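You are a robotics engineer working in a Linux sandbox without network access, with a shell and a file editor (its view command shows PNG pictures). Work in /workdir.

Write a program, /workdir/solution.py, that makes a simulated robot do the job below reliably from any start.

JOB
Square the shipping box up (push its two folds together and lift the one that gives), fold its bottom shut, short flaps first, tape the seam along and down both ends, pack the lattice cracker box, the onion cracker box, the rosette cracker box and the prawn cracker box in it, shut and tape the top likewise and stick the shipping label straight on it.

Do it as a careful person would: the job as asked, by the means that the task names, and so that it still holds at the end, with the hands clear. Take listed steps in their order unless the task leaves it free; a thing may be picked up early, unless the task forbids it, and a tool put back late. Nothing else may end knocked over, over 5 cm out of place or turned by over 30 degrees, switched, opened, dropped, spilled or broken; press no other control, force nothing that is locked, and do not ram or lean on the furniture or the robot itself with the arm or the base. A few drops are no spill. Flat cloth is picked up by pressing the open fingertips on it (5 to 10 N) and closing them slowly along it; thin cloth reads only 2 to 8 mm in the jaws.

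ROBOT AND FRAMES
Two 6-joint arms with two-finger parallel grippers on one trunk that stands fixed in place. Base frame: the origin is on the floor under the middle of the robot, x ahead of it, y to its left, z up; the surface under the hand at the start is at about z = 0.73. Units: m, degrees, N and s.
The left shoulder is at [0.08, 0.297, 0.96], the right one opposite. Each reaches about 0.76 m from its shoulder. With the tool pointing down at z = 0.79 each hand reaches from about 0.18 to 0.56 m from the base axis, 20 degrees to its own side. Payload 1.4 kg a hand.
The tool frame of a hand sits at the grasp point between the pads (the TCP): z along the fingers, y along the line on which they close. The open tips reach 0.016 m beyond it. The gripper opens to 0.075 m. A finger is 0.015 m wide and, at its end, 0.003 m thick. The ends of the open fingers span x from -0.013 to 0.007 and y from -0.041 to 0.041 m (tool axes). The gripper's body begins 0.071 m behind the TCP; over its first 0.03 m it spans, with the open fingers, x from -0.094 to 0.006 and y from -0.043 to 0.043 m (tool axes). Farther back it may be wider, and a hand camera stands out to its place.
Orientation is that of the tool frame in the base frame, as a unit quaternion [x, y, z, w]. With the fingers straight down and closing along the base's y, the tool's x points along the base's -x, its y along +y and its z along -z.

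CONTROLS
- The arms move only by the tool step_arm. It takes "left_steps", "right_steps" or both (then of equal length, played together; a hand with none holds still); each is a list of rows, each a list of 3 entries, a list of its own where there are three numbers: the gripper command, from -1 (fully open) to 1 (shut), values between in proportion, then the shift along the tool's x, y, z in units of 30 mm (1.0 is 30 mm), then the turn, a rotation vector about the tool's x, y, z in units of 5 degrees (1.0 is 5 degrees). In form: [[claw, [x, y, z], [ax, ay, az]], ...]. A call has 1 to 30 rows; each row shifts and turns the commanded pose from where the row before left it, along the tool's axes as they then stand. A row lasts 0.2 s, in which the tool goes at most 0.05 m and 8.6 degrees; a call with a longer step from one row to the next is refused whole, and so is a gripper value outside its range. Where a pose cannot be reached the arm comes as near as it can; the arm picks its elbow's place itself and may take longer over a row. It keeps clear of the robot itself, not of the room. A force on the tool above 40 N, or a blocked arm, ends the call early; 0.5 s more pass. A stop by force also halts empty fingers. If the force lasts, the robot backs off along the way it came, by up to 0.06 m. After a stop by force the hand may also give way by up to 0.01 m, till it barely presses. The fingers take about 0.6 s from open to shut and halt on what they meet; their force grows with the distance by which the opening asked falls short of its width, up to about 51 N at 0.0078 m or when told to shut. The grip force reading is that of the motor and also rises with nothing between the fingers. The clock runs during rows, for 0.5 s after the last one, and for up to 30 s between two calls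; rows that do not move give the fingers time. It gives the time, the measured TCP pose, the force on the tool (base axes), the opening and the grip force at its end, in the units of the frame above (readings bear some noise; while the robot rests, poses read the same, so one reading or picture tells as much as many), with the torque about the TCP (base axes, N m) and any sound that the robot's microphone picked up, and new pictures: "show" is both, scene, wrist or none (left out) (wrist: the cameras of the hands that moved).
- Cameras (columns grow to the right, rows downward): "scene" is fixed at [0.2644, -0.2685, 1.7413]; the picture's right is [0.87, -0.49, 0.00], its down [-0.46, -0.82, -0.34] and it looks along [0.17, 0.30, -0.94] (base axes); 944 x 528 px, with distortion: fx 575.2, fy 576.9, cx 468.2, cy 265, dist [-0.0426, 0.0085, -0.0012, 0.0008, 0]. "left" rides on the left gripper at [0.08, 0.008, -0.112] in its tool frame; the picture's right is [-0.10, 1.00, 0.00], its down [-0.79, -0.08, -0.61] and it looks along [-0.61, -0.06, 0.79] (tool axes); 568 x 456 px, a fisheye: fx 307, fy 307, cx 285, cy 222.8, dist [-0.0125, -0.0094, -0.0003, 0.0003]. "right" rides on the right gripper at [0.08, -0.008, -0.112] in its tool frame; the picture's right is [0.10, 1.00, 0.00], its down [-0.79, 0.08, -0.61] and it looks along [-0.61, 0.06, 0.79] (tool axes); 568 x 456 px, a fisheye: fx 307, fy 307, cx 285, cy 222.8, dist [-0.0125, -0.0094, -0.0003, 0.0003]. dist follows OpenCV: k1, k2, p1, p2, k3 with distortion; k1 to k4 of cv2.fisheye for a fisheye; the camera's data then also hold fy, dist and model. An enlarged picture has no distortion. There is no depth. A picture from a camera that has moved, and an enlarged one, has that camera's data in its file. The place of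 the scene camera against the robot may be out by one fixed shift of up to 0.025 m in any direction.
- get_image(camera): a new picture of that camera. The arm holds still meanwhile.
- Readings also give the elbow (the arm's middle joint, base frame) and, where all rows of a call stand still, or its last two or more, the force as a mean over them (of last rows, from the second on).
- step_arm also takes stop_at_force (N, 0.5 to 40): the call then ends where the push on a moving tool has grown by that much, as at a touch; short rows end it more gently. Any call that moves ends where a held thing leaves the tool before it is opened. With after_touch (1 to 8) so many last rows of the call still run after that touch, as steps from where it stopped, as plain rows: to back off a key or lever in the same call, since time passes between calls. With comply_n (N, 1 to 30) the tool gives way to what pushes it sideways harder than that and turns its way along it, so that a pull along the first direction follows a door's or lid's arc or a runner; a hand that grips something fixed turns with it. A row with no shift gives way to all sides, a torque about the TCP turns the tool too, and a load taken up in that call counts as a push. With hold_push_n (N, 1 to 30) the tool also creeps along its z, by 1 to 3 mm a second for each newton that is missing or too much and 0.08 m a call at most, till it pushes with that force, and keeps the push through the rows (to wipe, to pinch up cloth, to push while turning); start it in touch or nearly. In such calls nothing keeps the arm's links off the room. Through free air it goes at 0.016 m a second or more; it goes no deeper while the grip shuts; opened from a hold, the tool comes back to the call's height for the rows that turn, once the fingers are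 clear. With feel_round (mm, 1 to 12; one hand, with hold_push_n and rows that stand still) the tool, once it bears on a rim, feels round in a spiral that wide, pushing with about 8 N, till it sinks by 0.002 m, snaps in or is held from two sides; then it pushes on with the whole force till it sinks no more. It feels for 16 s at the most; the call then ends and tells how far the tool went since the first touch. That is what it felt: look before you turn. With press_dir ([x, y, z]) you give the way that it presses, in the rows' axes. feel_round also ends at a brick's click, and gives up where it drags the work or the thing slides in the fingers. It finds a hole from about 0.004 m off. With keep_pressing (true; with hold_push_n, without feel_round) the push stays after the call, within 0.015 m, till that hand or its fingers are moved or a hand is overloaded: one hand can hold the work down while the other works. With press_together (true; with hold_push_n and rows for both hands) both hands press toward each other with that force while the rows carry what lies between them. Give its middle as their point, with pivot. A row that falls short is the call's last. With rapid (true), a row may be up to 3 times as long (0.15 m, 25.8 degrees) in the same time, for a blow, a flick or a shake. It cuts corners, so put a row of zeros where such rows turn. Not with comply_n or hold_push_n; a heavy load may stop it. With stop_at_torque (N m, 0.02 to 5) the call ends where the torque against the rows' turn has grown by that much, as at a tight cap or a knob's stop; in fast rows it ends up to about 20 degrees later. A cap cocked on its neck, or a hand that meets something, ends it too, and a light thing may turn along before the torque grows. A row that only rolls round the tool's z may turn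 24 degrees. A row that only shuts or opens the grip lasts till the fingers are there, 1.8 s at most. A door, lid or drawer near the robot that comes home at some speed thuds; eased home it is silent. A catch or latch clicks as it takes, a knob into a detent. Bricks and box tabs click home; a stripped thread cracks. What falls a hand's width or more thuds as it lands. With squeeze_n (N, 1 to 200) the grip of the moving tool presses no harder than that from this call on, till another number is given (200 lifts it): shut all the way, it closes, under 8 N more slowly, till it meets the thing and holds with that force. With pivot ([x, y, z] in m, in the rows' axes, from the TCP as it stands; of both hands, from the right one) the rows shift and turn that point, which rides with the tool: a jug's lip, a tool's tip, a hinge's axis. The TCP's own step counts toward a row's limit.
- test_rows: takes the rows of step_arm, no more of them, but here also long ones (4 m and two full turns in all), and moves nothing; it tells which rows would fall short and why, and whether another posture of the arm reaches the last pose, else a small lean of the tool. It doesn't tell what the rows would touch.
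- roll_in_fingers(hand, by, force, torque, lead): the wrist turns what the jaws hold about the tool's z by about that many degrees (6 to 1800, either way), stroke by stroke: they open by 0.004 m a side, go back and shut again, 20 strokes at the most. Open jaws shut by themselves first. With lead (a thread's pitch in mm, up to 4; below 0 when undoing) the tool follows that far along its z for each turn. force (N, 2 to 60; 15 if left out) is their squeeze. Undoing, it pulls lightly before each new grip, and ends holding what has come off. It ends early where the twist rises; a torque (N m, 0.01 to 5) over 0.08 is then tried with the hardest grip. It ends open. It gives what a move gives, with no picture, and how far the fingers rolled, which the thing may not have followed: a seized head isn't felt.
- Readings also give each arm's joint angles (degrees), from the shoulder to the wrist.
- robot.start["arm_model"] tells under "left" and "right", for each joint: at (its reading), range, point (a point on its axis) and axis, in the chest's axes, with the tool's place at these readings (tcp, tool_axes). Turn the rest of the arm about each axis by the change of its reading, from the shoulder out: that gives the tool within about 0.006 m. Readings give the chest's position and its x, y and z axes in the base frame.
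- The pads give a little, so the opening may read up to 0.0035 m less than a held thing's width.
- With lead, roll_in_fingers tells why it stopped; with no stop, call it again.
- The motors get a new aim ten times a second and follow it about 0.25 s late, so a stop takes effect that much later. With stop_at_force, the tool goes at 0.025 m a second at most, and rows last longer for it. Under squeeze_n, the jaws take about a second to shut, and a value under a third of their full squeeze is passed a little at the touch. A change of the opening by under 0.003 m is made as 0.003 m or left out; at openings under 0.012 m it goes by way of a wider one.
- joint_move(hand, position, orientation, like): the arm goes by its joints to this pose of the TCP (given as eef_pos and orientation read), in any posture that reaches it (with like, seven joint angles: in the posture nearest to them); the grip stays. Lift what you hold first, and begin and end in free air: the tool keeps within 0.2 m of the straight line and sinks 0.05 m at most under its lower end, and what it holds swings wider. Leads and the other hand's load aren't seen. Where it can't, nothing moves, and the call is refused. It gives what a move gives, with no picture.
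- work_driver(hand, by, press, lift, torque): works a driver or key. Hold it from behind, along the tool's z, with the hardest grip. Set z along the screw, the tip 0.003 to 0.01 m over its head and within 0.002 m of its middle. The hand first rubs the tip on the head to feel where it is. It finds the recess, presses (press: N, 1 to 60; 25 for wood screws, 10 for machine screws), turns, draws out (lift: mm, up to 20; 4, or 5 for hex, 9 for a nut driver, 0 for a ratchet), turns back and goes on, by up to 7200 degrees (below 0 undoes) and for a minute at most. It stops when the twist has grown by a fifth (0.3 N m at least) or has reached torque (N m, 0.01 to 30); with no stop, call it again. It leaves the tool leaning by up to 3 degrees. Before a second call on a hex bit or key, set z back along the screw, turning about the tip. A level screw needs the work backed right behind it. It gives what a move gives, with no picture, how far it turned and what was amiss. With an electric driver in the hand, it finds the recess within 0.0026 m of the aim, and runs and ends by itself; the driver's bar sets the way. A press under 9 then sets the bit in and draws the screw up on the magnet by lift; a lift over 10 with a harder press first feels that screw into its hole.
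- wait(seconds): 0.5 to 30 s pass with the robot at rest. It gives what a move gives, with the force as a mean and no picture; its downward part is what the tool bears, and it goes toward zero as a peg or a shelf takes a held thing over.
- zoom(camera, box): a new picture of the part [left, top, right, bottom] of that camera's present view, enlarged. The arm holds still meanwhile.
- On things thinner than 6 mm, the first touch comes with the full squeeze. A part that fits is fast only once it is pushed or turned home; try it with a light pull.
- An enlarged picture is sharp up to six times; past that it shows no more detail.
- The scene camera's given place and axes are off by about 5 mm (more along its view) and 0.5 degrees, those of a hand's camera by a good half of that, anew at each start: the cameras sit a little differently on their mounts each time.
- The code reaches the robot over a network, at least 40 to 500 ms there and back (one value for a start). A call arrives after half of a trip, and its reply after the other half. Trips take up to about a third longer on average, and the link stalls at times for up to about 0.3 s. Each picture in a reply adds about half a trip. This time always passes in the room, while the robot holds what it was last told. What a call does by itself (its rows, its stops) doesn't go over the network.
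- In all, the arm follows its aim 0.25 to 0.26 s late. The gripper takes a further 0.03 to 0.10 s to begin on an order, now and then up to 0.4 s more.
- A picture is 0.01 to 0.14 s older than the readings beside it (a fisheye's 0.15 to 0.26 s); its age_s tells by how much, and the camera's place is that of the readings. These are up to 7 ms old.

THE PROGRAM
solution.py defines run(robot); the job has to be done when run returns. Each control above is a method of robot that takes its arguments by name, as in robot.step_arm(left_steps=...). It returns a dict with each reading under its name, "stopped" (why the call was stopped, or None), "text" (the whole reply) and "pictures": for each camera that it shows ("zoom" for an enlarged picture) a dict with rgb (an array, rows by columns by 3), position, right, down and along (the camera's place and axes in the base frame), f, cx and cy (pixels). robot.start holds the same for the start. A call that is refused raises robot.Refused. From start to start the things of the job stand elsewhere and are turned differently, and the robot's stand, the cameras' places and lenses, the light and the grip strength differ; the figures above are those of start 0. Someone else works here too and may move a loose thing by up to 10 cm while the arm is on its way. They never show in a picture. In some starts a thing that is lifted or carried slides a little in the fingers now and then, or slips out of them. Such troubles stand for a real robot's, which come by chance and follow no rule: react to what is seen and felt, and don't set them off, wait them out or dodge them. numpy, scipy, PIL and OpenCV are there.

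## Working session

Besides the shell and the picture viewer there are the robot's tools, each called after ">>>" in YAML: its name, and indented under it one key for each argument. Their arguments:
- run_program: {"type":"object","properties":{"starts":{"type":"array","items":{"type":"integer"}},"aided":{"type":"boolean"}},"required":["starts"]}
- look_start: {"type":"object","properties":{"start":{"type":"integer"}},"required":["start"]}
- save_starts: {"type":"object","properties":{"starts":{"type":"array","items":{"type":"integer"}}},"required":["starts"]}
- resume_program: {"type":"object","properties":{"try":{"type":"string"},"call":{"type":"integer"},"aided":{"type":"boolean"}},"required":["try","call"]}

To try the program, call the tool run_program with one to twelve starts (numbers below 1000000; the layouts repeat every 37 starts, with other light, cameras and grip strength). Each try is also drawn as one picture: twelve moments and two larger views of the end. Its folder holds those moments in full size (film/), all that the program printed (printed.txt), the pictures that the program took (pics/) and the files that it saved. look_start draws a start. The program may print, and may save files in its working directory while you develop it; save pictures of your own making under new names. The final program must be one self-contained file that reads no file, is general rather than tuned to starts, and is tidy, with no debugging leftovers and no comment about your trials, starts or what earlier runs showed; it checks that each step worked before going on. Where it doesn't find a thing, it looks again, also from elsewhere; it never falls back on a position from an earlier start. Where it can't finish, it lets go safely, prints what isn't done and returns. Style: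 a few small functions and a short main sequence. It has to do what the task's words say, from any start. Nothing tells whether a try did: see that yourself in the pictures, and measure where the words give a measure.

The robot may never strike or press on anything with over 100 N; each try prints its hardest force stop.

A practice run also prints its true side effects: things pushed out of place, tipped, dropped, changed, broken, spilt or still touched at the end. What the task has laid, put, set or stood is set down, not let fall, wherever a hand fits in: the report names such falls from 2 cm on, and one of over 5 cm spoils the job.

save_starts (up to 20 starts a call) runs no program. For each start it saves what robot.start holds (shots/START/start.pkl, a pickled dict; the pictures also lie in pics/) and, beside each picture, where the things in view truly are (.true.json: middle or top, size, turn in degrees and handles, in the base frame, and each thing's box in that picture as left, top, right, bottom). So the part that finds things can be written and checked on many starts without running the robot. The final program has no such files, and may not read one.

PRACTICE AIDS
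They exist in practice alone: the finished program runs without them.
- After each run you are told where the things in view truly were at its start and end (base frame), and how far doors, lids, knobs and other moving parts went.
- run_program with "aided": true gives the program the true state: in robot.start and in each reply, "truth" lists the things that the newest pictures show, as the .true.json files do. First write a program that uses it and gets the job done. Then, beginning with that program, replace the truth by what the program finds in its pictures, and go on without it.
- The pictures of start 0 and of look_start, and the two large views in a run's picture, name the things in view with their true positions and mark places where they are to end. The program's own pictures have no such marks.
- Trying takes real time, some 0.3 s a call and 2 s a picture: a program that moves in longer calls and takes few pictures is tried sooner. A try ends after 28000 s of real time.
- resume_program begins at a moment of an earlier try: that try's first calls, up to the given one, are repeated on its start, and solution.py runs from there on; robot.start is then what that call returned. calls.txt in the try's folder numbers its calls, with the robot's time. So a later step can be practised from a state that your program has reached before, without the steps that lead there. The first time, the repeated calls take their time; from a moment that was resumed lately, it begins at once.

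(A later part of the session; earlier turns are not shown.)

```bash
cd /workdir; cat src/g_fold.py src/h_tape.py src/i_flip.py
```

```text
# ---------------------------------------------------------------- folding

def short_flap_spot(box, first, but=()):
    """Where the short flaps are best folded, beginning with the arm first."""
    second = box.rig.other(first)
    goals = [(second, flap_grip(second.side, -1)), (first, end_grip(first.side))] + [(box.rig.left, end_grip(1, angle)) for angle in (0, 58)]
    for arm in box.rig.arms:
        goals += [(arm, on_short_flap(arm.side, 0)), (arm, (on_short_flap(arm.side, 60), 4 * arm.side * X - 6 * Z))]
    goals += [(arm, (on_short_flap(arm.side, 165), -4 * arm.side * X)) for arm in box.rig.arms if arm.side > 0 or arm is first]
    z = STANDING if first.side < 0 else UPRIGHT
    return best_frame(box.scene, z, (0.45, -0.08, -85), range(-21, 22, 7), goals, but=but)


def bend_short_flap(box, arm, aside):
    """Bends a short flap far down into the box, so that it springs back to level; returns whether it did.

    The push is made aside, by the wall that is held, since it would otherwise shear the box and jam the flap.
    """
    rig, (other, wall, _), side = box.rig, box.grip, arm.side
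    B, e, this = box.wall(wall), side * X, np.arange(4) == (LEFT if side > 0 else RIGHT)
    held = inverse(B) @ other.pose

    def on(angle):
        return on_short_flap(side, angle, aside)

    def push(angle, tries):
        force = np.interp(angle, (0, 20, 60, 80), (1, 4, 4, 2)) * spin(1, side * angle) @ e
        rig.settle({arm: (on(angle), force), other: (held, -force * X)}, B, tries, slack=0.025)

    def look(angle, *or_else):
        box.shear, box.T, box.upper = 89, B, np.where(this, angle, box.upper)
        box.look(0.012, 5, np.where(this, 15, 4), or_else)

    box.scene.transit(arm, B @ shifted(on(0), -(0.035 + 0.12 * toward(box.shear)[0]) * e), 0.062)
    rig.go({arm: shifted(on(0), -0.02 * e)}, B, speed=0.012)
    for angle in (0, 12, 22, 32):
        push(angle, 2)
    look(28, dict(shear=107, T=B @ skew(107, -wall), upper=np.where(this, 13, box.upper)))
    if box.shear > 99 and box.empty:
        rig.go({arm: shifted(on(0), -0.07 * e), other: held}, B, speed=0.015)
        box.shear, box.T = 72, B @ skew(72, -wall)
        return False
    for angle, tries in ((45, 3), (60, 1), (80, 1)):
        push(angle, tries)
    rig.go({arm: [on(110), (on(140), -2 * e), (on(166), -4 * e)], other: [held, (held, 2 * e), (held, 4 * e)]}, B, speed=0.012)
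    for _ in range(5):
        deep = shifted(on(166), (inverse(B) @ other.pose - held)[:3, 3] * [1, 1, 0])
        if (inverse(B) @ arm.pose - deep)[:3, 3] @ e < 0.002:
            break
        rig.go({arm: (deep, -4 * e), other: (held, 4 * e)}, B, 1, 0.03)
    rig.go({arm: [on(140), on(110), on(80), on(50), shifted(on(30), -0.03 * e + 0.025 * Z)], other: held}, B, speed=0.02)
    look(88, *[dict(upper=np.where(this, angle, box.upper)) for angle in (15, 50)])
    return box.upper[this] > 78


def fold_short_flap(box, arm, asides):
    check(any(bend_short_flap(box, arm, aside) for aside in asides), "a short flap would not stay down")


def trap_short_flap(box):
    """Holds the right flap down on the load while the far flap swings over it."""
    rig, (left, right), B = box.rig, box.rig.arms, box.T
    held = inverse(B) @ left.pose @ inverse(end_grip(1))
    box.scene.transit(right, B @ shifted(holding_short_flap(0), 0.04 * X), 0)
    for angle in (0, 15, 30, 45, 60, 80, 97):
        rig.settle({right: holding_short_flap(angle), left: held @ end_grip(1)}, B)
    for angle in (20, 40, 60):
        rig.settle({right: holding_short_flap(97), left: held @ end_grip(1, angle)}, B)
    rig.go({right: [holding_short_flap(80), holding_short_flap(50), shifted(holding_short_flap(30), (0.05, 0, 0.01))]}, B, speed=0.015)
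    box.upper[[RIGHT, FAR]] = 86, 58


def fold_short_flaps(box):
    """Each short flap is pushed against a hold on the long flap that keeps the box square."""
    empty = box.empty
    first, second = box.rig.arms[::-1] if empty else box.rig.arms
    box.take(second, -1, lambda angle: flap_grip(second.side, -1, angle))
    box.carry(short_flap_spot(box, first)[0] @ skew(box.shear, 1))
    box.look()
    if empty:
        square(box)
    fold_short_flap(box, first, (-0.029, -0.034, -0.038) if empty else (-0.022,) * 3)
    box.take(first, 1, lambda angle: end_grip(first.side, angle))
    box.leave(second)
    if empty:
        fold_short_flap(box, second, (0, 0, 0))
        box.take(second, 1, lambda angle: end_grip(1, angle))
        box.leave(first)
        held = box.rig.left.pose @ inverse(end_grip(1, box.upper[FAR]))
        for angle in (20, 40, 60):
            box.rig.settle({second: end_grip(1, angle)}, held)
        box.upper[FAR] = 58
    else:
        trap_short_flap(box)
    box.look()
    check(box.upper[[LEFT, RIGHT]].min() > 75 and box.upper[FAR] > 40, "the short flaps are not under the far flap")
    box.hold(box.rig.left, 1)


def taping_spot(box, but=()):
    left, right = box.rig.arms
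    gunner = with_gun(copy.copy(right), TAPING_GRIP)
    goals = [(left, end_grip(1, 58)), (left, end_grip(1, 28)), (right, on_near_flap(0)), (right, (on_near_flap(90), -11 * Z)),
             (left, on_far_flap(15, 0.06)), (left, (on_far_flap(88, 0.044), -12 * Z)), (left, (on_lid(0), -14 * Z))]
    goals += [(gunner, (rolling(x, height, tilt) @ TAPING_GRIP, np.array(force))) for x, height, tilt, force in (
        (0.145, -0.05, -15, (0, 0, 0)), (0.14, 0.03, -15, (0, 0, 0)), (0, 0.012, 0, (0, 0, -7)), (-0.09, 0.012, 50, (0, 0, -5)),
        (-0.15, -0.055, 50, (0, 0, 0)), (-0.125, -0.055, 32, (4, 0, 0)))]
    goals += [] if box.empty else [(left, LAYING[0]), (left, LAYING[-1]), (right, on_label(0))]
    return best_frame(box.scene, box.T[2, 3], (0.47, -0.12, -40), range(-24, 19, 6), goals, but=but + ("gun",))


def fold_long_flaps(box):
    """Turns the box by its far flap, folds the near flap and ends with the left hand pressing on both."""
    scene, rig, (left, right) = box.scene, box.rig, box.rig.arms
    scene.watch(right)
    box.carry(taping_spot(box)[0], 0.003)
    box.look()
    B = box.T
    held = inverse(B) @ left.pose @ inverse(end_grip(1, 58))
    scene.transit(right, B @ shifted(on_near_flap(0), -0.035 * Y), 0.06)
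    for near, far in ((0, 58), (15, 58), (30, 58), (42, 45), (56, 28), (72, 28), (88, 28)):
        force = min(7, near / 2) * spin(0, -near) @ Y
        rig.settle({right: (on_near_flap(near), force), left: (held @ end_grip(1, far), -0.8 * force[1] * Y)}, B, 4, 0.004, slack=0.03)
    rig.settle({right: (on_near_flap(90), -11 * Z)}, B, learn=0.7, touching=[right])
    box.leave(left)
    box.upper[[NEAR, FAR]] = 88, 27
    box.look(bend=(2, 2, 8, 8))
    check(box.upper[NEAR] > 70, "the near flap did not go down")
    B = box.T
    scene.transit(left, B @ raised(on_far_flap(15, 0.06), 0.045), 0.06)
    for angle, width in ((15, 0.06), (32, 0.06), (48, 0.05), (64, 0.044), (80, 0.044)):
        left.jaws = width
        rig.settle({left: on_far_flap(angle, width)}, B, slack=0.027)
    rig.settle({left: (on_far_flap(88, 0.044), -12 * Z)}, B, learn=0.5, touching=[left])
    T = inverse(B) @ right.pose
    rig.go({right: [T, raised(T, 0.03), shifted(T, (0, -0.06, 0.07))]}, B, speed=0.02)
    box.upper[:] = 90
    box.look(bend=(1, 1, 8, 8))
    check(box.upper.min() > 72, "the long flaps are not held down")


# ---------------------------------------------------------------- the tape gun

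GUN_OUTLINE = np.vstack([grid((-0.06, 0, 0.06), [0], [0]), HUB + 0.055 * toward(np.arange(0, 360, 45)), ROLLER + [0.015, 0, 0]])
GUN_HEAD = (pose((0.155, 0.012, 0)), np.array([0.09, 0.066, 0.03]))
HANDLE_GRIPS = pose((0.025, 0, -0.004), down(*np.array([(0, 40), (0, 25), (0, 10), (180, 0), (180, 15), (180, 30)]).T))


def with_gun(arm, grip):
    T = inverse(grip)
    arm.carry([[*place(T, HUB), 0.055], [*place(T, ROLLER), 0.022], [*place(T, -0.05 * X), 0.02]], 5, place(T, 0.11 * X), place(T, ROLLER))
    return arm


def handling(scene, frames, grips):
    """How easily the gun is taken up or put down in each frame, by each grip."""
    right, blocks = copy.copy(scene.rig.right), scene.blocks("gun")
    right.carry(None)
    own = right.clearance(grips, [GUN_HEAD], floor=-1) > 0.002
    return np.min([right.ease(frames[..., None, :, :], T, blocks) for T in (grips, raised(backed(grips, 0.05), 0.03))], 0) - 99 * ~own


def take_gun(scene, grip):
    rig, right = scene.rig, scene.rig.right
    for _ in range(4):
        scene.transit(right, scene.at["gun"] @ raised(backed(grip, 0.05), 0.03), OPEN)
        if scene.recheck("gun") > 0.02:
            continue
        G = scene.at["gun"]
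        rig.settle({right: backed(grip, 0.035)}, G)
        rig.settle({right: grip}, G, tolerance=0.003)
        rig.grip(right, 0, 4, squeeze_n=200)
        if 0.015 < right.width < 0.03:
            with_gun(right, grip)
            del scene.at["gun"]
            return rig.go({right: raised(grip, 0.05)}, G, speed=0.012)
        rig.grip(right, OPEN)
        rig.go({right: backed(right.pose, 0.06)})
    raise Trouble("the right hand got no grip on the tape gun")


def put_gun(scene, G, grip):
    rig, right = scene.rig, scene.rig.right
    scene.transit(right, G @ raised(grip, 0.05), speed=0.025)
    rig.settle({right: raised(grip, 0.025)}, G, tries=1)
    rig.go({right: (raised(grip, -0.004), -2 * Z)}, G, 0.5, touching=[right], speed=0.006)
    right.carry(None)
    rig.go({right: raised(grip, -0.002)}, G, speed=0.006)
    rig.grip(right, OPEN)
    rig.go({right: raised(backed(right.pose, 0.06), 0.03)}, speed=0.02)
    scene.at["gun"] = G
    scene.recheck("gun")


def move_gun(scene, goal):
    grip = HANDLE_GRIPS[np.minimum(handling(scene, np.array([scene.at["gun"], goal]), HANDLE_GRIPS).min(0), 12).argmax()]
    take_gun(scene, grip)
    put_gun(scene, goal, grip)


def gun_spot(scene):
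    """A frame out of the way to which the gun can be moved, and from which it can be taken up for taping."""
    spots = grid(np.arange(0.05, 0.55, 0.025), np.arange(-0.7, -0.4, 0.025), range(-60, 91, 10))
    frames = level(spots, THINGS["gun"][1])
    score = scene.rate(frames, GUN_OUTLINE, [], ("gun",))
    good = score > 0
    grips = np.minimum(handling(scene, frames[good], HANDLE_GRIPS), handling(scene, scene.at["gun"], HANDLE_GRIPS))
    score[good] = np.min([score[good], grips.max(1), handling(scene, frames[good], TAPING_GRIP[None])[:, 0]], 0)
    return frames[(np.minimum(score, 12) + 50 * length(place(frames, GUN_OUTLINE) - [0.45, -0.1, 0.759]).min(1)).argmax()]


def tape(box):
    """Rolls one strip up the right end, along the seam and down the left end; returns whether it was heard to stay whole."""
    scene, rig, (left, right), B = box.scene, box.rig, box.rig.arms, box.T
    held = pose((inverse(B) @ left.pose)[:3, 3], on_far_flap(88, 0.044)[:3, :3])

    def roll(x, z, tilt, push=(0, 0, 0), y=0., learn=0.4, speed=0.015, **holding):
        goals = {right: (rolling(x, z, tilt, y) @ TAPING_GRIP, np.array(push)), **{left: goal for goal in holding.values()}}
        rig.go(goals, B, learn, touching=[arm for arm in goals if goals[arm][1].any()], speed=speed)
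        return place(inverse(B) @ right.pose, right.tip) - LID * Z

    def hover(x, z, tilt, y=0.):
        rig.settle({right: rolling(x, z, tilt, y) @ TAPING_GRIP}, B, 4, 0.004, 0.7, 0.015)

    scene.transit(right, B @ rolling(0.1, 0.05, -15, -0.05) @ TAPING_GRIP, speed=0.025)
    hover(0.085, 0.025, -15, -0.055)
    B = raised(B, roll(0.085, 0.008, -15, -4 * Z, -0.055, speed=0.006)[2] - 0.012)
    roll(0.1, 0.03, -15, y=-0.04)
    roll(0.15, 0.02, -15)
    hover(0.14, -0.052, -15)
    rig.heard = ""
    for z in (-0.052, -0.03, -0.01):
        x = roll(0.122, z, -15, -4.5 * X)[0]
    sounds = [rig.heard]
    roll(x + 0.016, -0.01, -15)
    roll(x + 0.016, 0.024, -15)
    hover(x - 0.018, 0.02, -15)
    for x, tilt in ((x - 0.018, -15), (0.07, -10), (0.04, -5), (0.015, 0)):
        roll(x, 0.012, tilt, -7 * Z)
    rig.go({left: [held, raised(held, 0.03), shifted(held, (-0.06, 0.1, 0.06))]}, box.T, speed=0.015)
    scene.transit(left, box.T @ backed(on_lid(0.04), 0.03), 0)
    for x, tilt in ((-0.015, 15), (-0.045, 32), (-0.075, 48)):
        roll(x, 0.012, tilt, -7 * Z)
    rig.settle({left: on_lid(0.025)}, box.T)
    rig.go({left: (on_lid(0.002), -14 * Z)}, box.T, 0.5, touching=[left], speed=0.008)
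    top = roll(-0.09, 0.012, 50, -5 * Z)[2]
    for x in np.arange(-0.1, -0.16, -0.01):
        x, _, z = roll(x, 0.012, 50, -4 * Z, learn=0.2)
        if z < top - 0.008:
            break
    B = raised(B, top - 0.012)
    hover(x - 0.008, -0.014, 50)
    sounds, rig.heard = sounds + [rig.heard], ""
    for z in (-0.014, -0.038, -0.06):
        x = roll(x + 0.004, z, 50, 4.5 * X, lid=(on_lid(0.002), -14 * Z - 3 * X))[0] - 0.004
    sounds.append(rig.heard)
    for tilt in (40, 32, 25):
        if "snap" not in rig.heard:
            roll(x + 0.004, -0.06, tilt, 4 * X)
    roll(x - 0.035, -0.05, 35, lid=(on_lid(0.002), -8 * Z))
    roll(x - 0.04, 0.05, 35)
    T = inverse(box.T) @ left.pose
    rig.go({left: [T, raised(T, 0.03), shifted(T, (-0.04, 0.04, 0.05))]}, box.T, speed=0.015)
    return all("rip" in heard for heard in sounds) and "snap" not in sounds[1]


def tape_seam(box):
    scene = box.scene
    if handling(scene, scene.at["gun"], TAPING_GRIP[None])[0] < 5:
        move_gun(scene, gun_spot(scene))
    G = scene.at["gun"]
    take_gun(scene, TAPING_GRIP)
    whole = tape(box)
    scene.watch(box.rig.left)
    put_gun(scene, G, TAPING_GRIP)
    box.look(0.03, 1, 3)
    check(whole and box.upper.min() > 80, "the tape does not hold the seam")


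# ---------------------------------------------------------------- turning over

HANGING = np.array([pose((x, 0, z), spin(1, roll)) for x, z, roll in (
    (-0.06, 0, 0), (-0.06, 0.022, 5), (-0.06, 0.045, 12), (-0.055, 0.066, 20), (-0.04, 0.082, 28), (-0.02, 0.094, 36),
    (0, 0.092, 40), (0.005, 0.062, 40), (-0.01, 0.048, 38), (-0.03, 0.038, 36))])
ON_END = pose((-0.03, 0, -0.017), spin(1, -90))


def hang_on_end(box):
    """Lifts the box between two fingertips beside its left end, so that it swings down onto its right end."""
    scene, rig = box.scene, box.rig
    clamps = {arm: np.array([clamp(arm.side, roll) for roll in range(0, 360, 15)]) for arm in rig.arms}
    goals = [(arm, shifted(F @ T, 0.04 * arm.side * Y)) for arm, T in clamps.items() for F in HANGING[::3]]
    goals += [(rig.right, backed(ON_END @ flap_grip(-1, -1), distance)) for distance in (0, 0.06)]
    slide(box, (0.5, -0.1, -10), range(-20, 21, 10), goals, grid((-0.14, 0, 0.11), (-0.08, 0, 0.08), [0]),
          grid((-0.085, 0, 0.085), (-0.06, 0.06), [LID - 0.002]))
    for arm, T in clamps.items():
        ways = [(T, -11 * arm.side * Y), shifted(T, 0.04 * arm.side * Y)]
        clamps[arm] = T[np.min([arm.ease(box.T @ HANGING[:, None], way, scene.blocks("box"), 0, TABLE + 0.02) for way in ways], (0, 1)).argmax()]

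    def hands(gap=0., force=0.):
        return {arm: (shifted(T, gap * arm.side * Y), -force * arm.side * Y) for arm, T in clamps.items()}

    for _ in range(3):
        for arm, (T, _) in hands(0.04).items():
            scene.transit(arm, box.T @ HANGING[0] @ T, 0)
        if box.look(0.015, 1, 1) < 0.02:
            break
    frames = box.T @ HANGING
    rig.settle(hands(0.015), frames[0])
    rig.go(hands(0, 3), frames[0], 0.6, touching=rig.arms, speed=0.008)
    for F in frames:
        rig.go(hands(0, 11), F, 0.6, touching=rig.arms, speed=0.015, turn=5)
        if length(rig.left.pose[:3, 3] - rig.right.pose[:3, 3]) < 0.16:
            break
    rig.go(hands(0), F, speed=0.01)
    rig.go(hands(0.04), F, speed=0.015)
    before = dict(T=box.T, upper=box.upper, lower=box.lower)
    box.T, box.upper, box.lower = box.T @ ON_END, np.zeros(4), np.full(4, 90.)
    for arm in rig.arms:
        scene.watch(arm)
    box.look(0.03, 1, 2, [before])


def turn_over(box):
    right = box.rig.right
    for _ in range(4):
        if box.empty:
            hang_on_end(box)
    check(not box.empty, "the box would not tip over")
    box.take(right, -1, lambda angle: flap_grip(-1, -1, angle))
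    box.carry(packing_spot(box)[0], 0.03)
    box.leave(right)
    box.scene.watch(right)
    box.look(0.02, 1)
```

```bash
cd /workdir; cat src/j_pack.py src/k_label.py src/x_main.py src/y_dev.py src/z_main.py; cat /tmp/h2.py /tmp/p1.py
```

```text
# ---------------------------------------------------------------- packing

def cracker_grips(pitches, leans):
    """Grips across a cracker box's width from either end, and how far each is from the plain one."""
    end, pitch, roll, yaw = grid((0, 180), pitches, leans, leans).T
    T = pose(R=spin(2, end)) @ pose((0.018, 0, 0.003), spin(2, yaw) @ spin(0, roll) @ down(0, pitch))
    return T, np.abs(pitch - 43) / 8 + np.abs(roll) / 4 + np.abs(yaw) / 3


PACKING_GRIPS = cracker_grips((43, 37, 49), (0, -11, 11))
SLOTS = ((1, -0.027), (-1, -0.027), (1, 0.011), (-1, 0.011))


def packing_spot(box, but=()):
    left, right = box.rig.arms
    goals = [(right, flap_grip(-1, -1)), (right, raised(flap_grip(-1, -1), 0.03)), (left, in_box(0.045, 0, 0.178))]
    goals += [(left, in_box(0.058, 0.045 * side, z, 9 * side)) for side in (1, -1) for z in (-0.027, 0.08)]
    return best_frame(box.scene, UPRIGHT, (0.44, -0.02, -80), range(-14, 36, 7), goals, but=but)


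def picking(scene, name, frames, grips):
    """How easily a cracker box is taken up in each frame, by each grip."""
    left, blocks, frames = scene.rig.left, scene.blocks(name), frames[..., None, :, :]
    return np.minimum(np.minimum(left.ease(frames, grips[0], blocks, OPEN, TABLE - 0.012), 8),
                      left.ease(raised(frames, 0.06), grips[0], blocks, OPEN)) - grips[1]


def pick(scene, name, grips, lift):
    """Takes a cracker box up in the left hand; returns the grip, or nothing if it has to be tried again."""
    rig, left = scene.rig, scene.rig.left
    grip = grips[0][picking(scene, name, scene.at[name], grips).argmax()]
    scene.transit(left, raised(scene.at[name] @ grip, 0.06), OPEN)
    before = scene.at[name]
    if scene.recheck(name) > 0.02 or scene.at[name][:3, 0] @ before[:3, 0] < 0:
        return None
    K = scene.at[name]
    rig.settle({left: raised(grip, 0.045)}, K)
    rig.settle({left: raised(grip, 0.002)}, K, tolerance=0.004)
    rig.grip(left, 0, 4, squeeze_n=25)
    if abs(left.width - 0.053) > 0.005:
        rig.grip(left, OPEN)
        return rig.go({left: raised(left.pose, 0.06)})
    left.carry([[*place(inverse(grip), x * X), 0.03] for x in (-0.025, 0.025)], 0.5)
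    del scene.at[name]
    rig.go({left: raised(grip, lift)}, K, speed=0.02)
    return grip


def stow(box, side, z):
    """Lets the cracker box in the left hand down along a long wall at the right end; returns whether it got there."""
    scene, rig, left = box.scene, box.rig, box.rig.left

    def go(x, y, height, lean=0, tries=1, **options):
        rig.settle({left: in_box(x, side * y, height, side * lean)}, box.T, tries, **options)

    for _ in range(3):
        scene.transit(left, box.T @ in_box(0.045, 0, 0.178), speed=0.025)
        if left.width < 0.04:
            return False
        if box.look(0.015, 1, 3) < 0.02:
            break
    go(0.045, 0, 0.135, tries=2)
    go(0.058, 0, 0.13, tries=2, tolerance=0.003)
    go(0.058, 0.02, z + 0.075, 8, learn=0.3)
    go(0.058, 0.046, z + 0.05, 10, 2, slack=0.025)
    go(0.058, 0.044, z + 0.012, 8, 2, slack=0.025)
    go(0.058, 0.042, z - 0.003, 6, learn=0.3, speed=0.007)
    left.carry(None)
    rig.grip(left, 0.063)
    rig.go({left: [in_box(0.058, 0.04 * side, z + 0.04, 8 * side), in_box(0.055, 0.02 * side, 0.09), in_box(0.05, 0, 0.175)]}, box.T, speed=0.02)
    return True


def pack(box):
    scene, left, waiting = box.scene, box.rig.left, list(CRACKERS)
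    for _ in range(14):
        name = max(waiting, key=lambda name: picking(scene, name, scene.at[name], PACKING_GRIPS).max())
        if pick(scene, name, PACKING_GRIPS, 0.07) is None:
            continue
        if stow(box, *SLOTS[-len(waiting)]):
            waiting.remove(name)
        else:
            left.carry(None)
            scene.seek(name)
        if not waiting:
            return box.look(0.015, 1, 3)
    raise Trouble("the %s cracker box could not be packed" % waiting[0])


# ---------------------------------------------------------------- the label

LABEL_GRIP = pose((-0.057, 0, 0.004), flat_hand(72))
LABEL_Y = 0.027
LAYING = [pose((x, LABEL_Y, 0.049 + z), flat_hand(pitch)) for x, z, pitch in (
    (-0.03, 0.085, 72), (-0.032, 0.065, 74), (-0.043, 0.045, 78), (-0.052, 0.025, 80), (-0.056, 0.014, 80))]


def on_label(z):
    return tip_at((0.025, LABEL_Y, 0.049 + z), down(90, 40), STRAIGHT_EDGE)


def take_label(scene):
    """Pinches the end of the label that stands out from its feeder and peels it off."""
    rig, left = scene.rig, scene.rig.left
    for _ in range(4):
        scene.transit(left, scene.at["label"] @ shifted(LABEL_GRIP, (-0.05, 0, 0.01)), 0.03)
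        if scene.recheck("label") > 0.02:
            continue
        L = scene.at["label"]
        rig.settle({left: shifted(LABEL_GRIP, -0.04 * X)}, L, 3, 0.002)
        rig.settle({left: LABEL_GRIP}, L, 3, 0.002)
        rig.grip(left, 0, 4, squeeze_n=200)
        rig.go({left: [shifted(LABEL_GRIP, d) for d in ((0, 0, 0.01), (0.005, 0, 0.025), (0.01, 0, 0.05), (0, 0, 0.1))]}, L, 0.3, speed=0.006)
        return left.carry([[0, 0, 0.06, 0.05]])
    raise Trouble("the label does not stay in place")


def stick_label(box):
    scene, rig, (left, right) = box.scene, box.rig, box.rig.arms
    take_label(scene)
    for _ in range(3):
        scene.transit(left, box.T @ raised(LAYING[0], 0.02), speed=0.02)
        if box.look(0.015, 1, 1) < 0.02:
            break
    B = box.T
    left.carry(None)
    for T in LAYING:
        rig.settle({left: T}, B, tolerance=0.003)
    scene.transit(right, B @ on_label(0.05), 0.03)
    rig.settle({right: on_label(0.02)}, B)
    rig.go({right: (on_label(0), -8 * Z)}, B, 0.5, touching=[right], speed=0.008)
    rig.grip(left, 0.012)
    rig.go({left: shifted(LAYING[-1], -0.075 * X)}, B, 0.3, speed=0.006)
    rig.go({right: [right.pose, raised(right.pose, 0.05)]}, speed=0.015)


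# ---------------------------------------------------------------- the job

def tidy_up(box):
    scene = box.scene
    scene.park(box.rig.left)
    if apart(scene.at["gun"], scene.home["gun"]) > 0.025:
        move_gun(scene, scene.home["gun"])
    scene.park(box.rig.right)


STEPS = (unfold, stand_up, fold_short_flaps, fold_long_flaps, tape_seam, turn_over, pack,
         fold_short_flaps, fold_long_flaps, tape_seam, stick_label, tidy_up)


def run(robot):
    scene = Scene(Rig(robot))
    scene.survey()
    box = Box(scene, scene.at.pop("flat") @ LYING, 2)
    for step in STEPS:
        step(box)
import builtins, pickle, time as _time, traceback, io, glob, re
np.set_printoptions(precision=3, suppress=True, linewidth=220)
_log = open("log.txt", "w")
def log(*a, **k):
    builtins.print(*a, **k, file=_log); _log.flush()
TRUTH = {}
class Spy:
    def __init__(s, robot):
        s.r, s.start, s.Refused, s.t = robot, robot.start, robot.Refused, 0; s.note(robot.start); SPY[:] = [s]
    def note(s, r):
        for t in r.get("truth", []): TRUTH[t["name"]] = dict(t, when=s.r._n)
        s.t = r.get("time", s.t); s.last = r if "left_contact_force" in r else getattr(s, "last", None)
        if r.get("stopped"): log(" STOP", s.r._n - 1, r["stopped"][8:70], end="")
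        if r.get("heard"): log(" <%s>" % re.sub("[^a-z]+", " ", str(r["heard"])).strip()[:24], end="")
        for l in r["text"].split("\n"):
            if "out of reach" in l: log(" SHORT", s.r._n - 1, l[:1], l[l.find("("):][:90].replace("the ", ""), end="")
        return r
    def __getattr__(s, name):
        return lambda **k: s.note(getattr(s.r, name)(**k))
SPY = []
def now(): return "#%d" % (SPY[0].r._n - 1)
def fresh(name):
    t = TRUTH.get(name); return t if t and t["when"] >= SPY[0].r._n - 3 else None
def true_spot(name):
    if name == "flat":
        i = TRUTH.get("shipping box inside"); return i and np.r_[(np.array(i["top"]) + 0.08 * toward(i["yaw"]) + 0.045 * toward(i["yaw"] + 90))[:2], i["yaw"]]
    t = TRUTH.get(dict(label="shipping label", gun="red tape gun").get(name, name + " cracker box"))
    if not t: return None
    if name == "gun": return np.r_[(np.array(t["centre"]) + spin(2, t["yaw"]) @ [-0.0934, -0.017, 0])[:2], t["yaw"]]
    return np.r_[t["centre"][:2], t["yaw"] + 90 * (name == "label")]
def off(name, T):
    t = true_spot(name)
    if t is None: return sp(T) if name != "leaflet" else ""
    d = spot_of(T) - t; return "%.0f,%.0f/%.0f" % (d[0] * 1000, d[1] * 1000, wrapped(d[2]))
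def ints(v): return ",".join("-" if x is None else "%.0f" % x for x in v)
def sp(T): s = spot_of(T); return "(%.3f,%.3f,%.0f)" % tuple(s)
def true_box(empty=True):
    """true frame in the bottom-up convention (or top-up), shear, upper angles"""
    w = [t["now"] if n != "back" else 180 - t["now"] for n in ("left", "right", "back") for t in [fresh("shipping box %s wall" % n)] if t]
    sh = w[0] if w else 90; F = carton(sh); P, Q, ang = [], [], [None] * 4
    for k, n in enumerate(("left", "right", "front", "back")):
        t = fresh("shipping box %s wall" % n) or (n == "front" and fresh("shipping box"))
        if t: P.append(F[3 * k, 0]); Q.append(t["centre"])
        for j, end in ((1, "bottom"), (2, "top")):
            t = fresh("shipping box %s %s flap" % (n, end))
            if t:
                P.append(F[3 * k + j, 0] - F[3 * k + j, 2]); Q.append(t["pivot"])
                if (j == 1) == empty: ang[k if empty or k > 1 else 1 - k] = t["now"]
    if len(P) < 3 or np.linalg.svd(P - np.mean(P, 0))[1][1] < 0.01: return None, sh, ang
    P, Q = np.array(P), np.array(Q); R = Rotation.align_vectors(Q - Q.mean(0), P - P.mean(0))[0].as_matrix()
    T = pose(Q.mean(0) - R @ P.mean(0), R)
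    return (T, sh, ang) if empty else (T @ pose(R=spin(1, 180)), 180 - sh, ang)
def box_truth(box, ref=None):
    T, sh, ang = true_box(box.empty); out = "T%.0f[%s]" % (sh, ints(ang))
    if T is None: return out
    if ref is None: d = difference(box.T, T); return out + " e%s/%.0f" % (ints(d[3:] * 1000), d[2])
    D = inverse(ref) @ T; return out + " @%s/%s" % (ints(D[:3, 3] * 1000), ints(difference(D, pose())[:3])) + (" P%s th%.0f" % (" ".join(ints(place(inverse(T) @ a.pose, a.tip) * 1000) for a in box.rig.arms), np.degrees(np.arccos(T[2, 2]))) if "PTS" in TRACE else "")
TRACE = set(); _go = Rig.go
def go(s, goals, within=pose(), *a, **k):
    st = [f for f in traceback.extract_stack() if f.name not in ("go", "settle", "<listcomp>")][-1:]; st = [f for f in st if f.name in TRACE]
    if not st: return _go(s, goals, within, *a, **k)
    e = _go(s, goals, within, *a, **dict(k, show="scene")); out = ""
    for arm, way in goals.items():
        T = goal_in(within, way[-1] if isinstance(way, list) else way)[0]; R = within[:3, :3]
        out += " %s%s f%s" % (arm.name[0], ints((place(arm.pose, arm.tip) - place(T, arm.tip)) @ R * 1000), ints(np.array(SPY[0].last[arm.name + "_contact_force"]) @ R))
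    log("\n ", now(), "L%d" % st[-1].lineno, out, box_truth(BOX[0], within), end=""); return e
Rig.go = go; BOX = []
class _P(pickle.Pickler):
    def persistent_id(s, o):
        if isinstance(o, Spy): return "robot"
        if isinstance(o, type) and globals().get(o.__name__) is o: return o.__name__
def _make(cls): return cls.__new__(cls)
def save(scene, tag):
    objs = dict(scene=scene, rig=scene.rig, left=scene.rig.left, right=scene.rig.right, box=scene.box)
    def enc(v):
        for k, o in objs.items():
            if o is not None and v is o: return "@" + k
        return type(v)(map(enc, v)) if isinstance(v, (tuple, list)) else v
    n = SPY[0].r._n - 1
    pickle.dump(dict({k: {a: enc(v) for a, v in vars(o).items() if a != "robot"} for k, o in objs.items() if o}, t=SPY[0].t), open(f"state_{tag}.pkl", "wb"))
    log(f"\n== {tag} {STEPS[tag % 12].__name__} #{n} t={SPY[0].t:.0f}", end="")
def restore(robot, data):
    objs = {k: _make(c) for k, c in dict(scene=Scene, rig=Rig, left=Arm, right=Arm, box=Box).items() if k in data}
    def dec(v):
        return objs[v[1:]] if isinstance(v, str) and v[:1] == "@" else type(v)(map(dec, v)) if isinstance(v, (tuple, list)) else v
    for k, o in objs.items(): vars(o).update({a: dec(v) for a, v in data[k].items()})
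    objs["rig"].robot = Spy(robot); return objs["scene"]
_find = Scene.find
def find(s, name, views, spots=None):
    ok = _find(s, name, views, spots); log("", name[:3], ok and off(name, s.at[name]), end=";"); return ok
Scene.find = find
_Fit = Fit.__init__
def _init(s, *a, **k): _Fit(s, *a, **k); LAST[:] = [s]
LAST = []; Fit.__init__ = _init
_look = Box.look; _fit = Box.fit; SH = []
def fit(s, views, *a): r = _fit(s, views, *a); SH.append((r, views)); return r
Box.fit = fit
def look(s, *a, **k):
    guess = copy.copy(s); name = traceback.extract_stack()[-2].name; ok = False; SH.clear()
    try: d = _look(s, *a, **k); ok = True; return d
    finally:
        log("\n", now(), name[:9], sp(s.T), "mv%.0f" % (length(s.T[:3, 3] - guess.T[:3, 3]) * 1000), "%.0f[%s]" % (s.shear, ints(s.upper)), "/".join("%.0f" % (100 * r) for r, _ in SH), box_truth(s), "" if ok else "FAILED", end="")
        pickle.dump(dict(T=guess.T, shear=guess.shear, upper=guess.upper, lower=guess.lower, a=a, k=k, truth={n: t for n in TRUTH for t in [fresh(n)] if t},
                         views=[(v.T, v.spread, np.packbits(v.free > 0.5), v.tag) for v in SH[0][1]]), open("look_%s.pkl" % now()[1:], "wb"))
Box.look = look
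_view = Scene.view
def view(s, arm=None, *a, **k):
    v = _view(s, arm, *a, **k); name = arm.name if arm else "scene"; v.tag = (SPY[0].r._n - 1, name, s.tone.get(name, 0.)); return v
Scene.view = view
_best = best_frame
def best_frame(*a, **k):
    T, score = _best(*a, **k); log(" spot", sp(T), "%.0f" % score, end=""); return T, score

def run(robot):
    try:
        if RESUME:
            states = [pickle.load(open(f, "rb")) for r in RESUME[0].split(",") for f in glob.glob("/workdir/runs/%s_start*/state_%d.pkl" % (r, RESUME[1]))]
            scene = restore(robot, min(states, key=lambda d: sum(length(d[h]["reading"][:3, 3] - robot.start[h + "_eef_pos"]) for h in ("left", "right")) + abs(d["t"] - robot.start["time"]) * 1e-4)); first = RESUME[1]
        else:
            scene = Scene(Rig(Spy(robot))); scene.survey(); log("\n", *[n[:3] + " " + off(n, T) + ";" for n, T in scene.at.items()], end="")
            Box(scene, scene.at.pop("flat") @ LYING, 2); first = 0
        BOX[:] = [scene.box]
        for i in range(first, LAST_STEP + 1):
            save(scene, i); STEPS[i](scene.box)
        save(scene, LAST_STEP + 1)
    except Exception as e:
        log("\n", now(), "EXC", repr(e), *["%s:%d" % (f.name, f.lineno) for f in traceback.extract_tb(e.__traceback__)[1:]]); scene.view()
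    log()
import os,sys,glob,json,pickle,time; os.chdir('/tmp')
from PIL import Image
exec(''.join(open(f).read() for f in sorted(glob.glob('/workdir/src/[a-x]_*.py'))))
np.set_printoptions(precision=3,suppress=True,linewidth=200)
def tile(ims,cols,w,out='/workdir/pics/a.png'):
    ims=[cv2.resize(i,(w,int(i.shape[0]*w/i.shape[1])),interpolation=cv2.INTER_AREA) for i in ims]; h=max(i.shape[0] for i in ims); o=np.zeros((h*-(-len(ims)//cols),w*cols,3),np.uint8)
    for k,i in enumerate(ims): o[k//cols*h:k//cols*h+len(i),k%cols*w:k%cols*w+w]=i
    Image.fromarray(o).save(out)
def loadpic(f):
    p=json.load(open(f[:-4]+'.json')); p['rgb']=np.array(Image.open(f).convert('RGB')); p['dist']=np.array(p.get('dist',[0]*5)); return p
def draw(view,fits=(),r=1):
    im=np.ascontiguousarray(view.picture['rgb']).copy(); im[view.free<0.5]=im[view.free<0.5]//2+np.array([0,0,60],np.uint8)
    for f in fits:
        for e in f.edges():
            if e.view is view:
                for (u,v),o in zip(e.uv,e.outline): cv2.circle(im,(int(round(u)),int(round(v))),r,(255,0,0) if o else (0,255,255),-1)
    return im
class Fake:
    class Refused(Exception): pass
    def __init__(s,n): s.start=pickle.load(open(f'/workdir/shots/{n}/start.pkl','rb'))
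    def get_image(s,camera): return s.start
    def step_arm(s,**k):
        for h in('left','right'):
            if h+'_steps' in k:
                T=pose(s.start[h+'_eef_pos'],Rotation.from_quat(s.start[h+'_orientation']).as_matrix())
                for g,d,w in k[h+'_steps']: T=T@pose(np.array(d)*0.03,Rotation.from_rotvec(np.array(w)*5,degrees=True).as_matrix())
                s.start[h+'_eef_pos']=T[:3,3]; s.start[h+'_orientation']=Rotation.from_matrix(T[:3,:3]).as_quat(); s.start[h+'_grip_width']=(1-g)*0.0375
        return s.start
exec(open('/tmp/h2.py').read())
LAY=pickle.load(open('/tmp/layouts.pkl','rb')); LAY[31]['table']=np.array([0.357,-0.38,-45]); LAY[31]['leaflet']=np.array([0.44,-0.53,-45]); LAY[36]['leaflet']=np.array([0.55,-0.42,-41])
for n,(x,y,a) in {6:(0.037,-0.524,-14),21:(0.076,-0.527,-23),28:(0.155,-0.478,-41),31:(0.108,-0.497,-45)}.items(): LAY[n]['gun']=np.r_[(np.array([x,y,0])+spin(2,a)@[-0.0934,-0.017,0])[:2],a]
def mk(n):
    s=Scene(Rig(Fake(n))); s.at={k:level(v,THINGS[k][1]) for k,v in LAY[n].items()}; return s
```

```bash
cd /workdir; ls runs | tail -5; ls runs/089_start25 | head -30; df -h /workdir | tail -1
```

```text
089_start3
090_start25
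091_start25
092_start25
093_start3
calls.txt
film
film.png
log.txt
look_104.pkl
look_108.pkl
look_118.pkl
look_122.pkl
look_132.pkl
look_136.pkl
look_146.pkl
look_150.pkl
look_160.pkl
look_164.pkl
look_174.pkl
look_179.pkl
look_189.pkl
look_194.pkl
look_209.pkl
look_213.pkl
look_224.pkl
look_237.pkl
look_256.pkl
look_260.pkl
look_283.pkl
look_287.pkl
look_300.pkl
look_309.pkl
look_341.pkl
look_357.pkl
/dev/vda        252G  3.1G   79G   4% /
```

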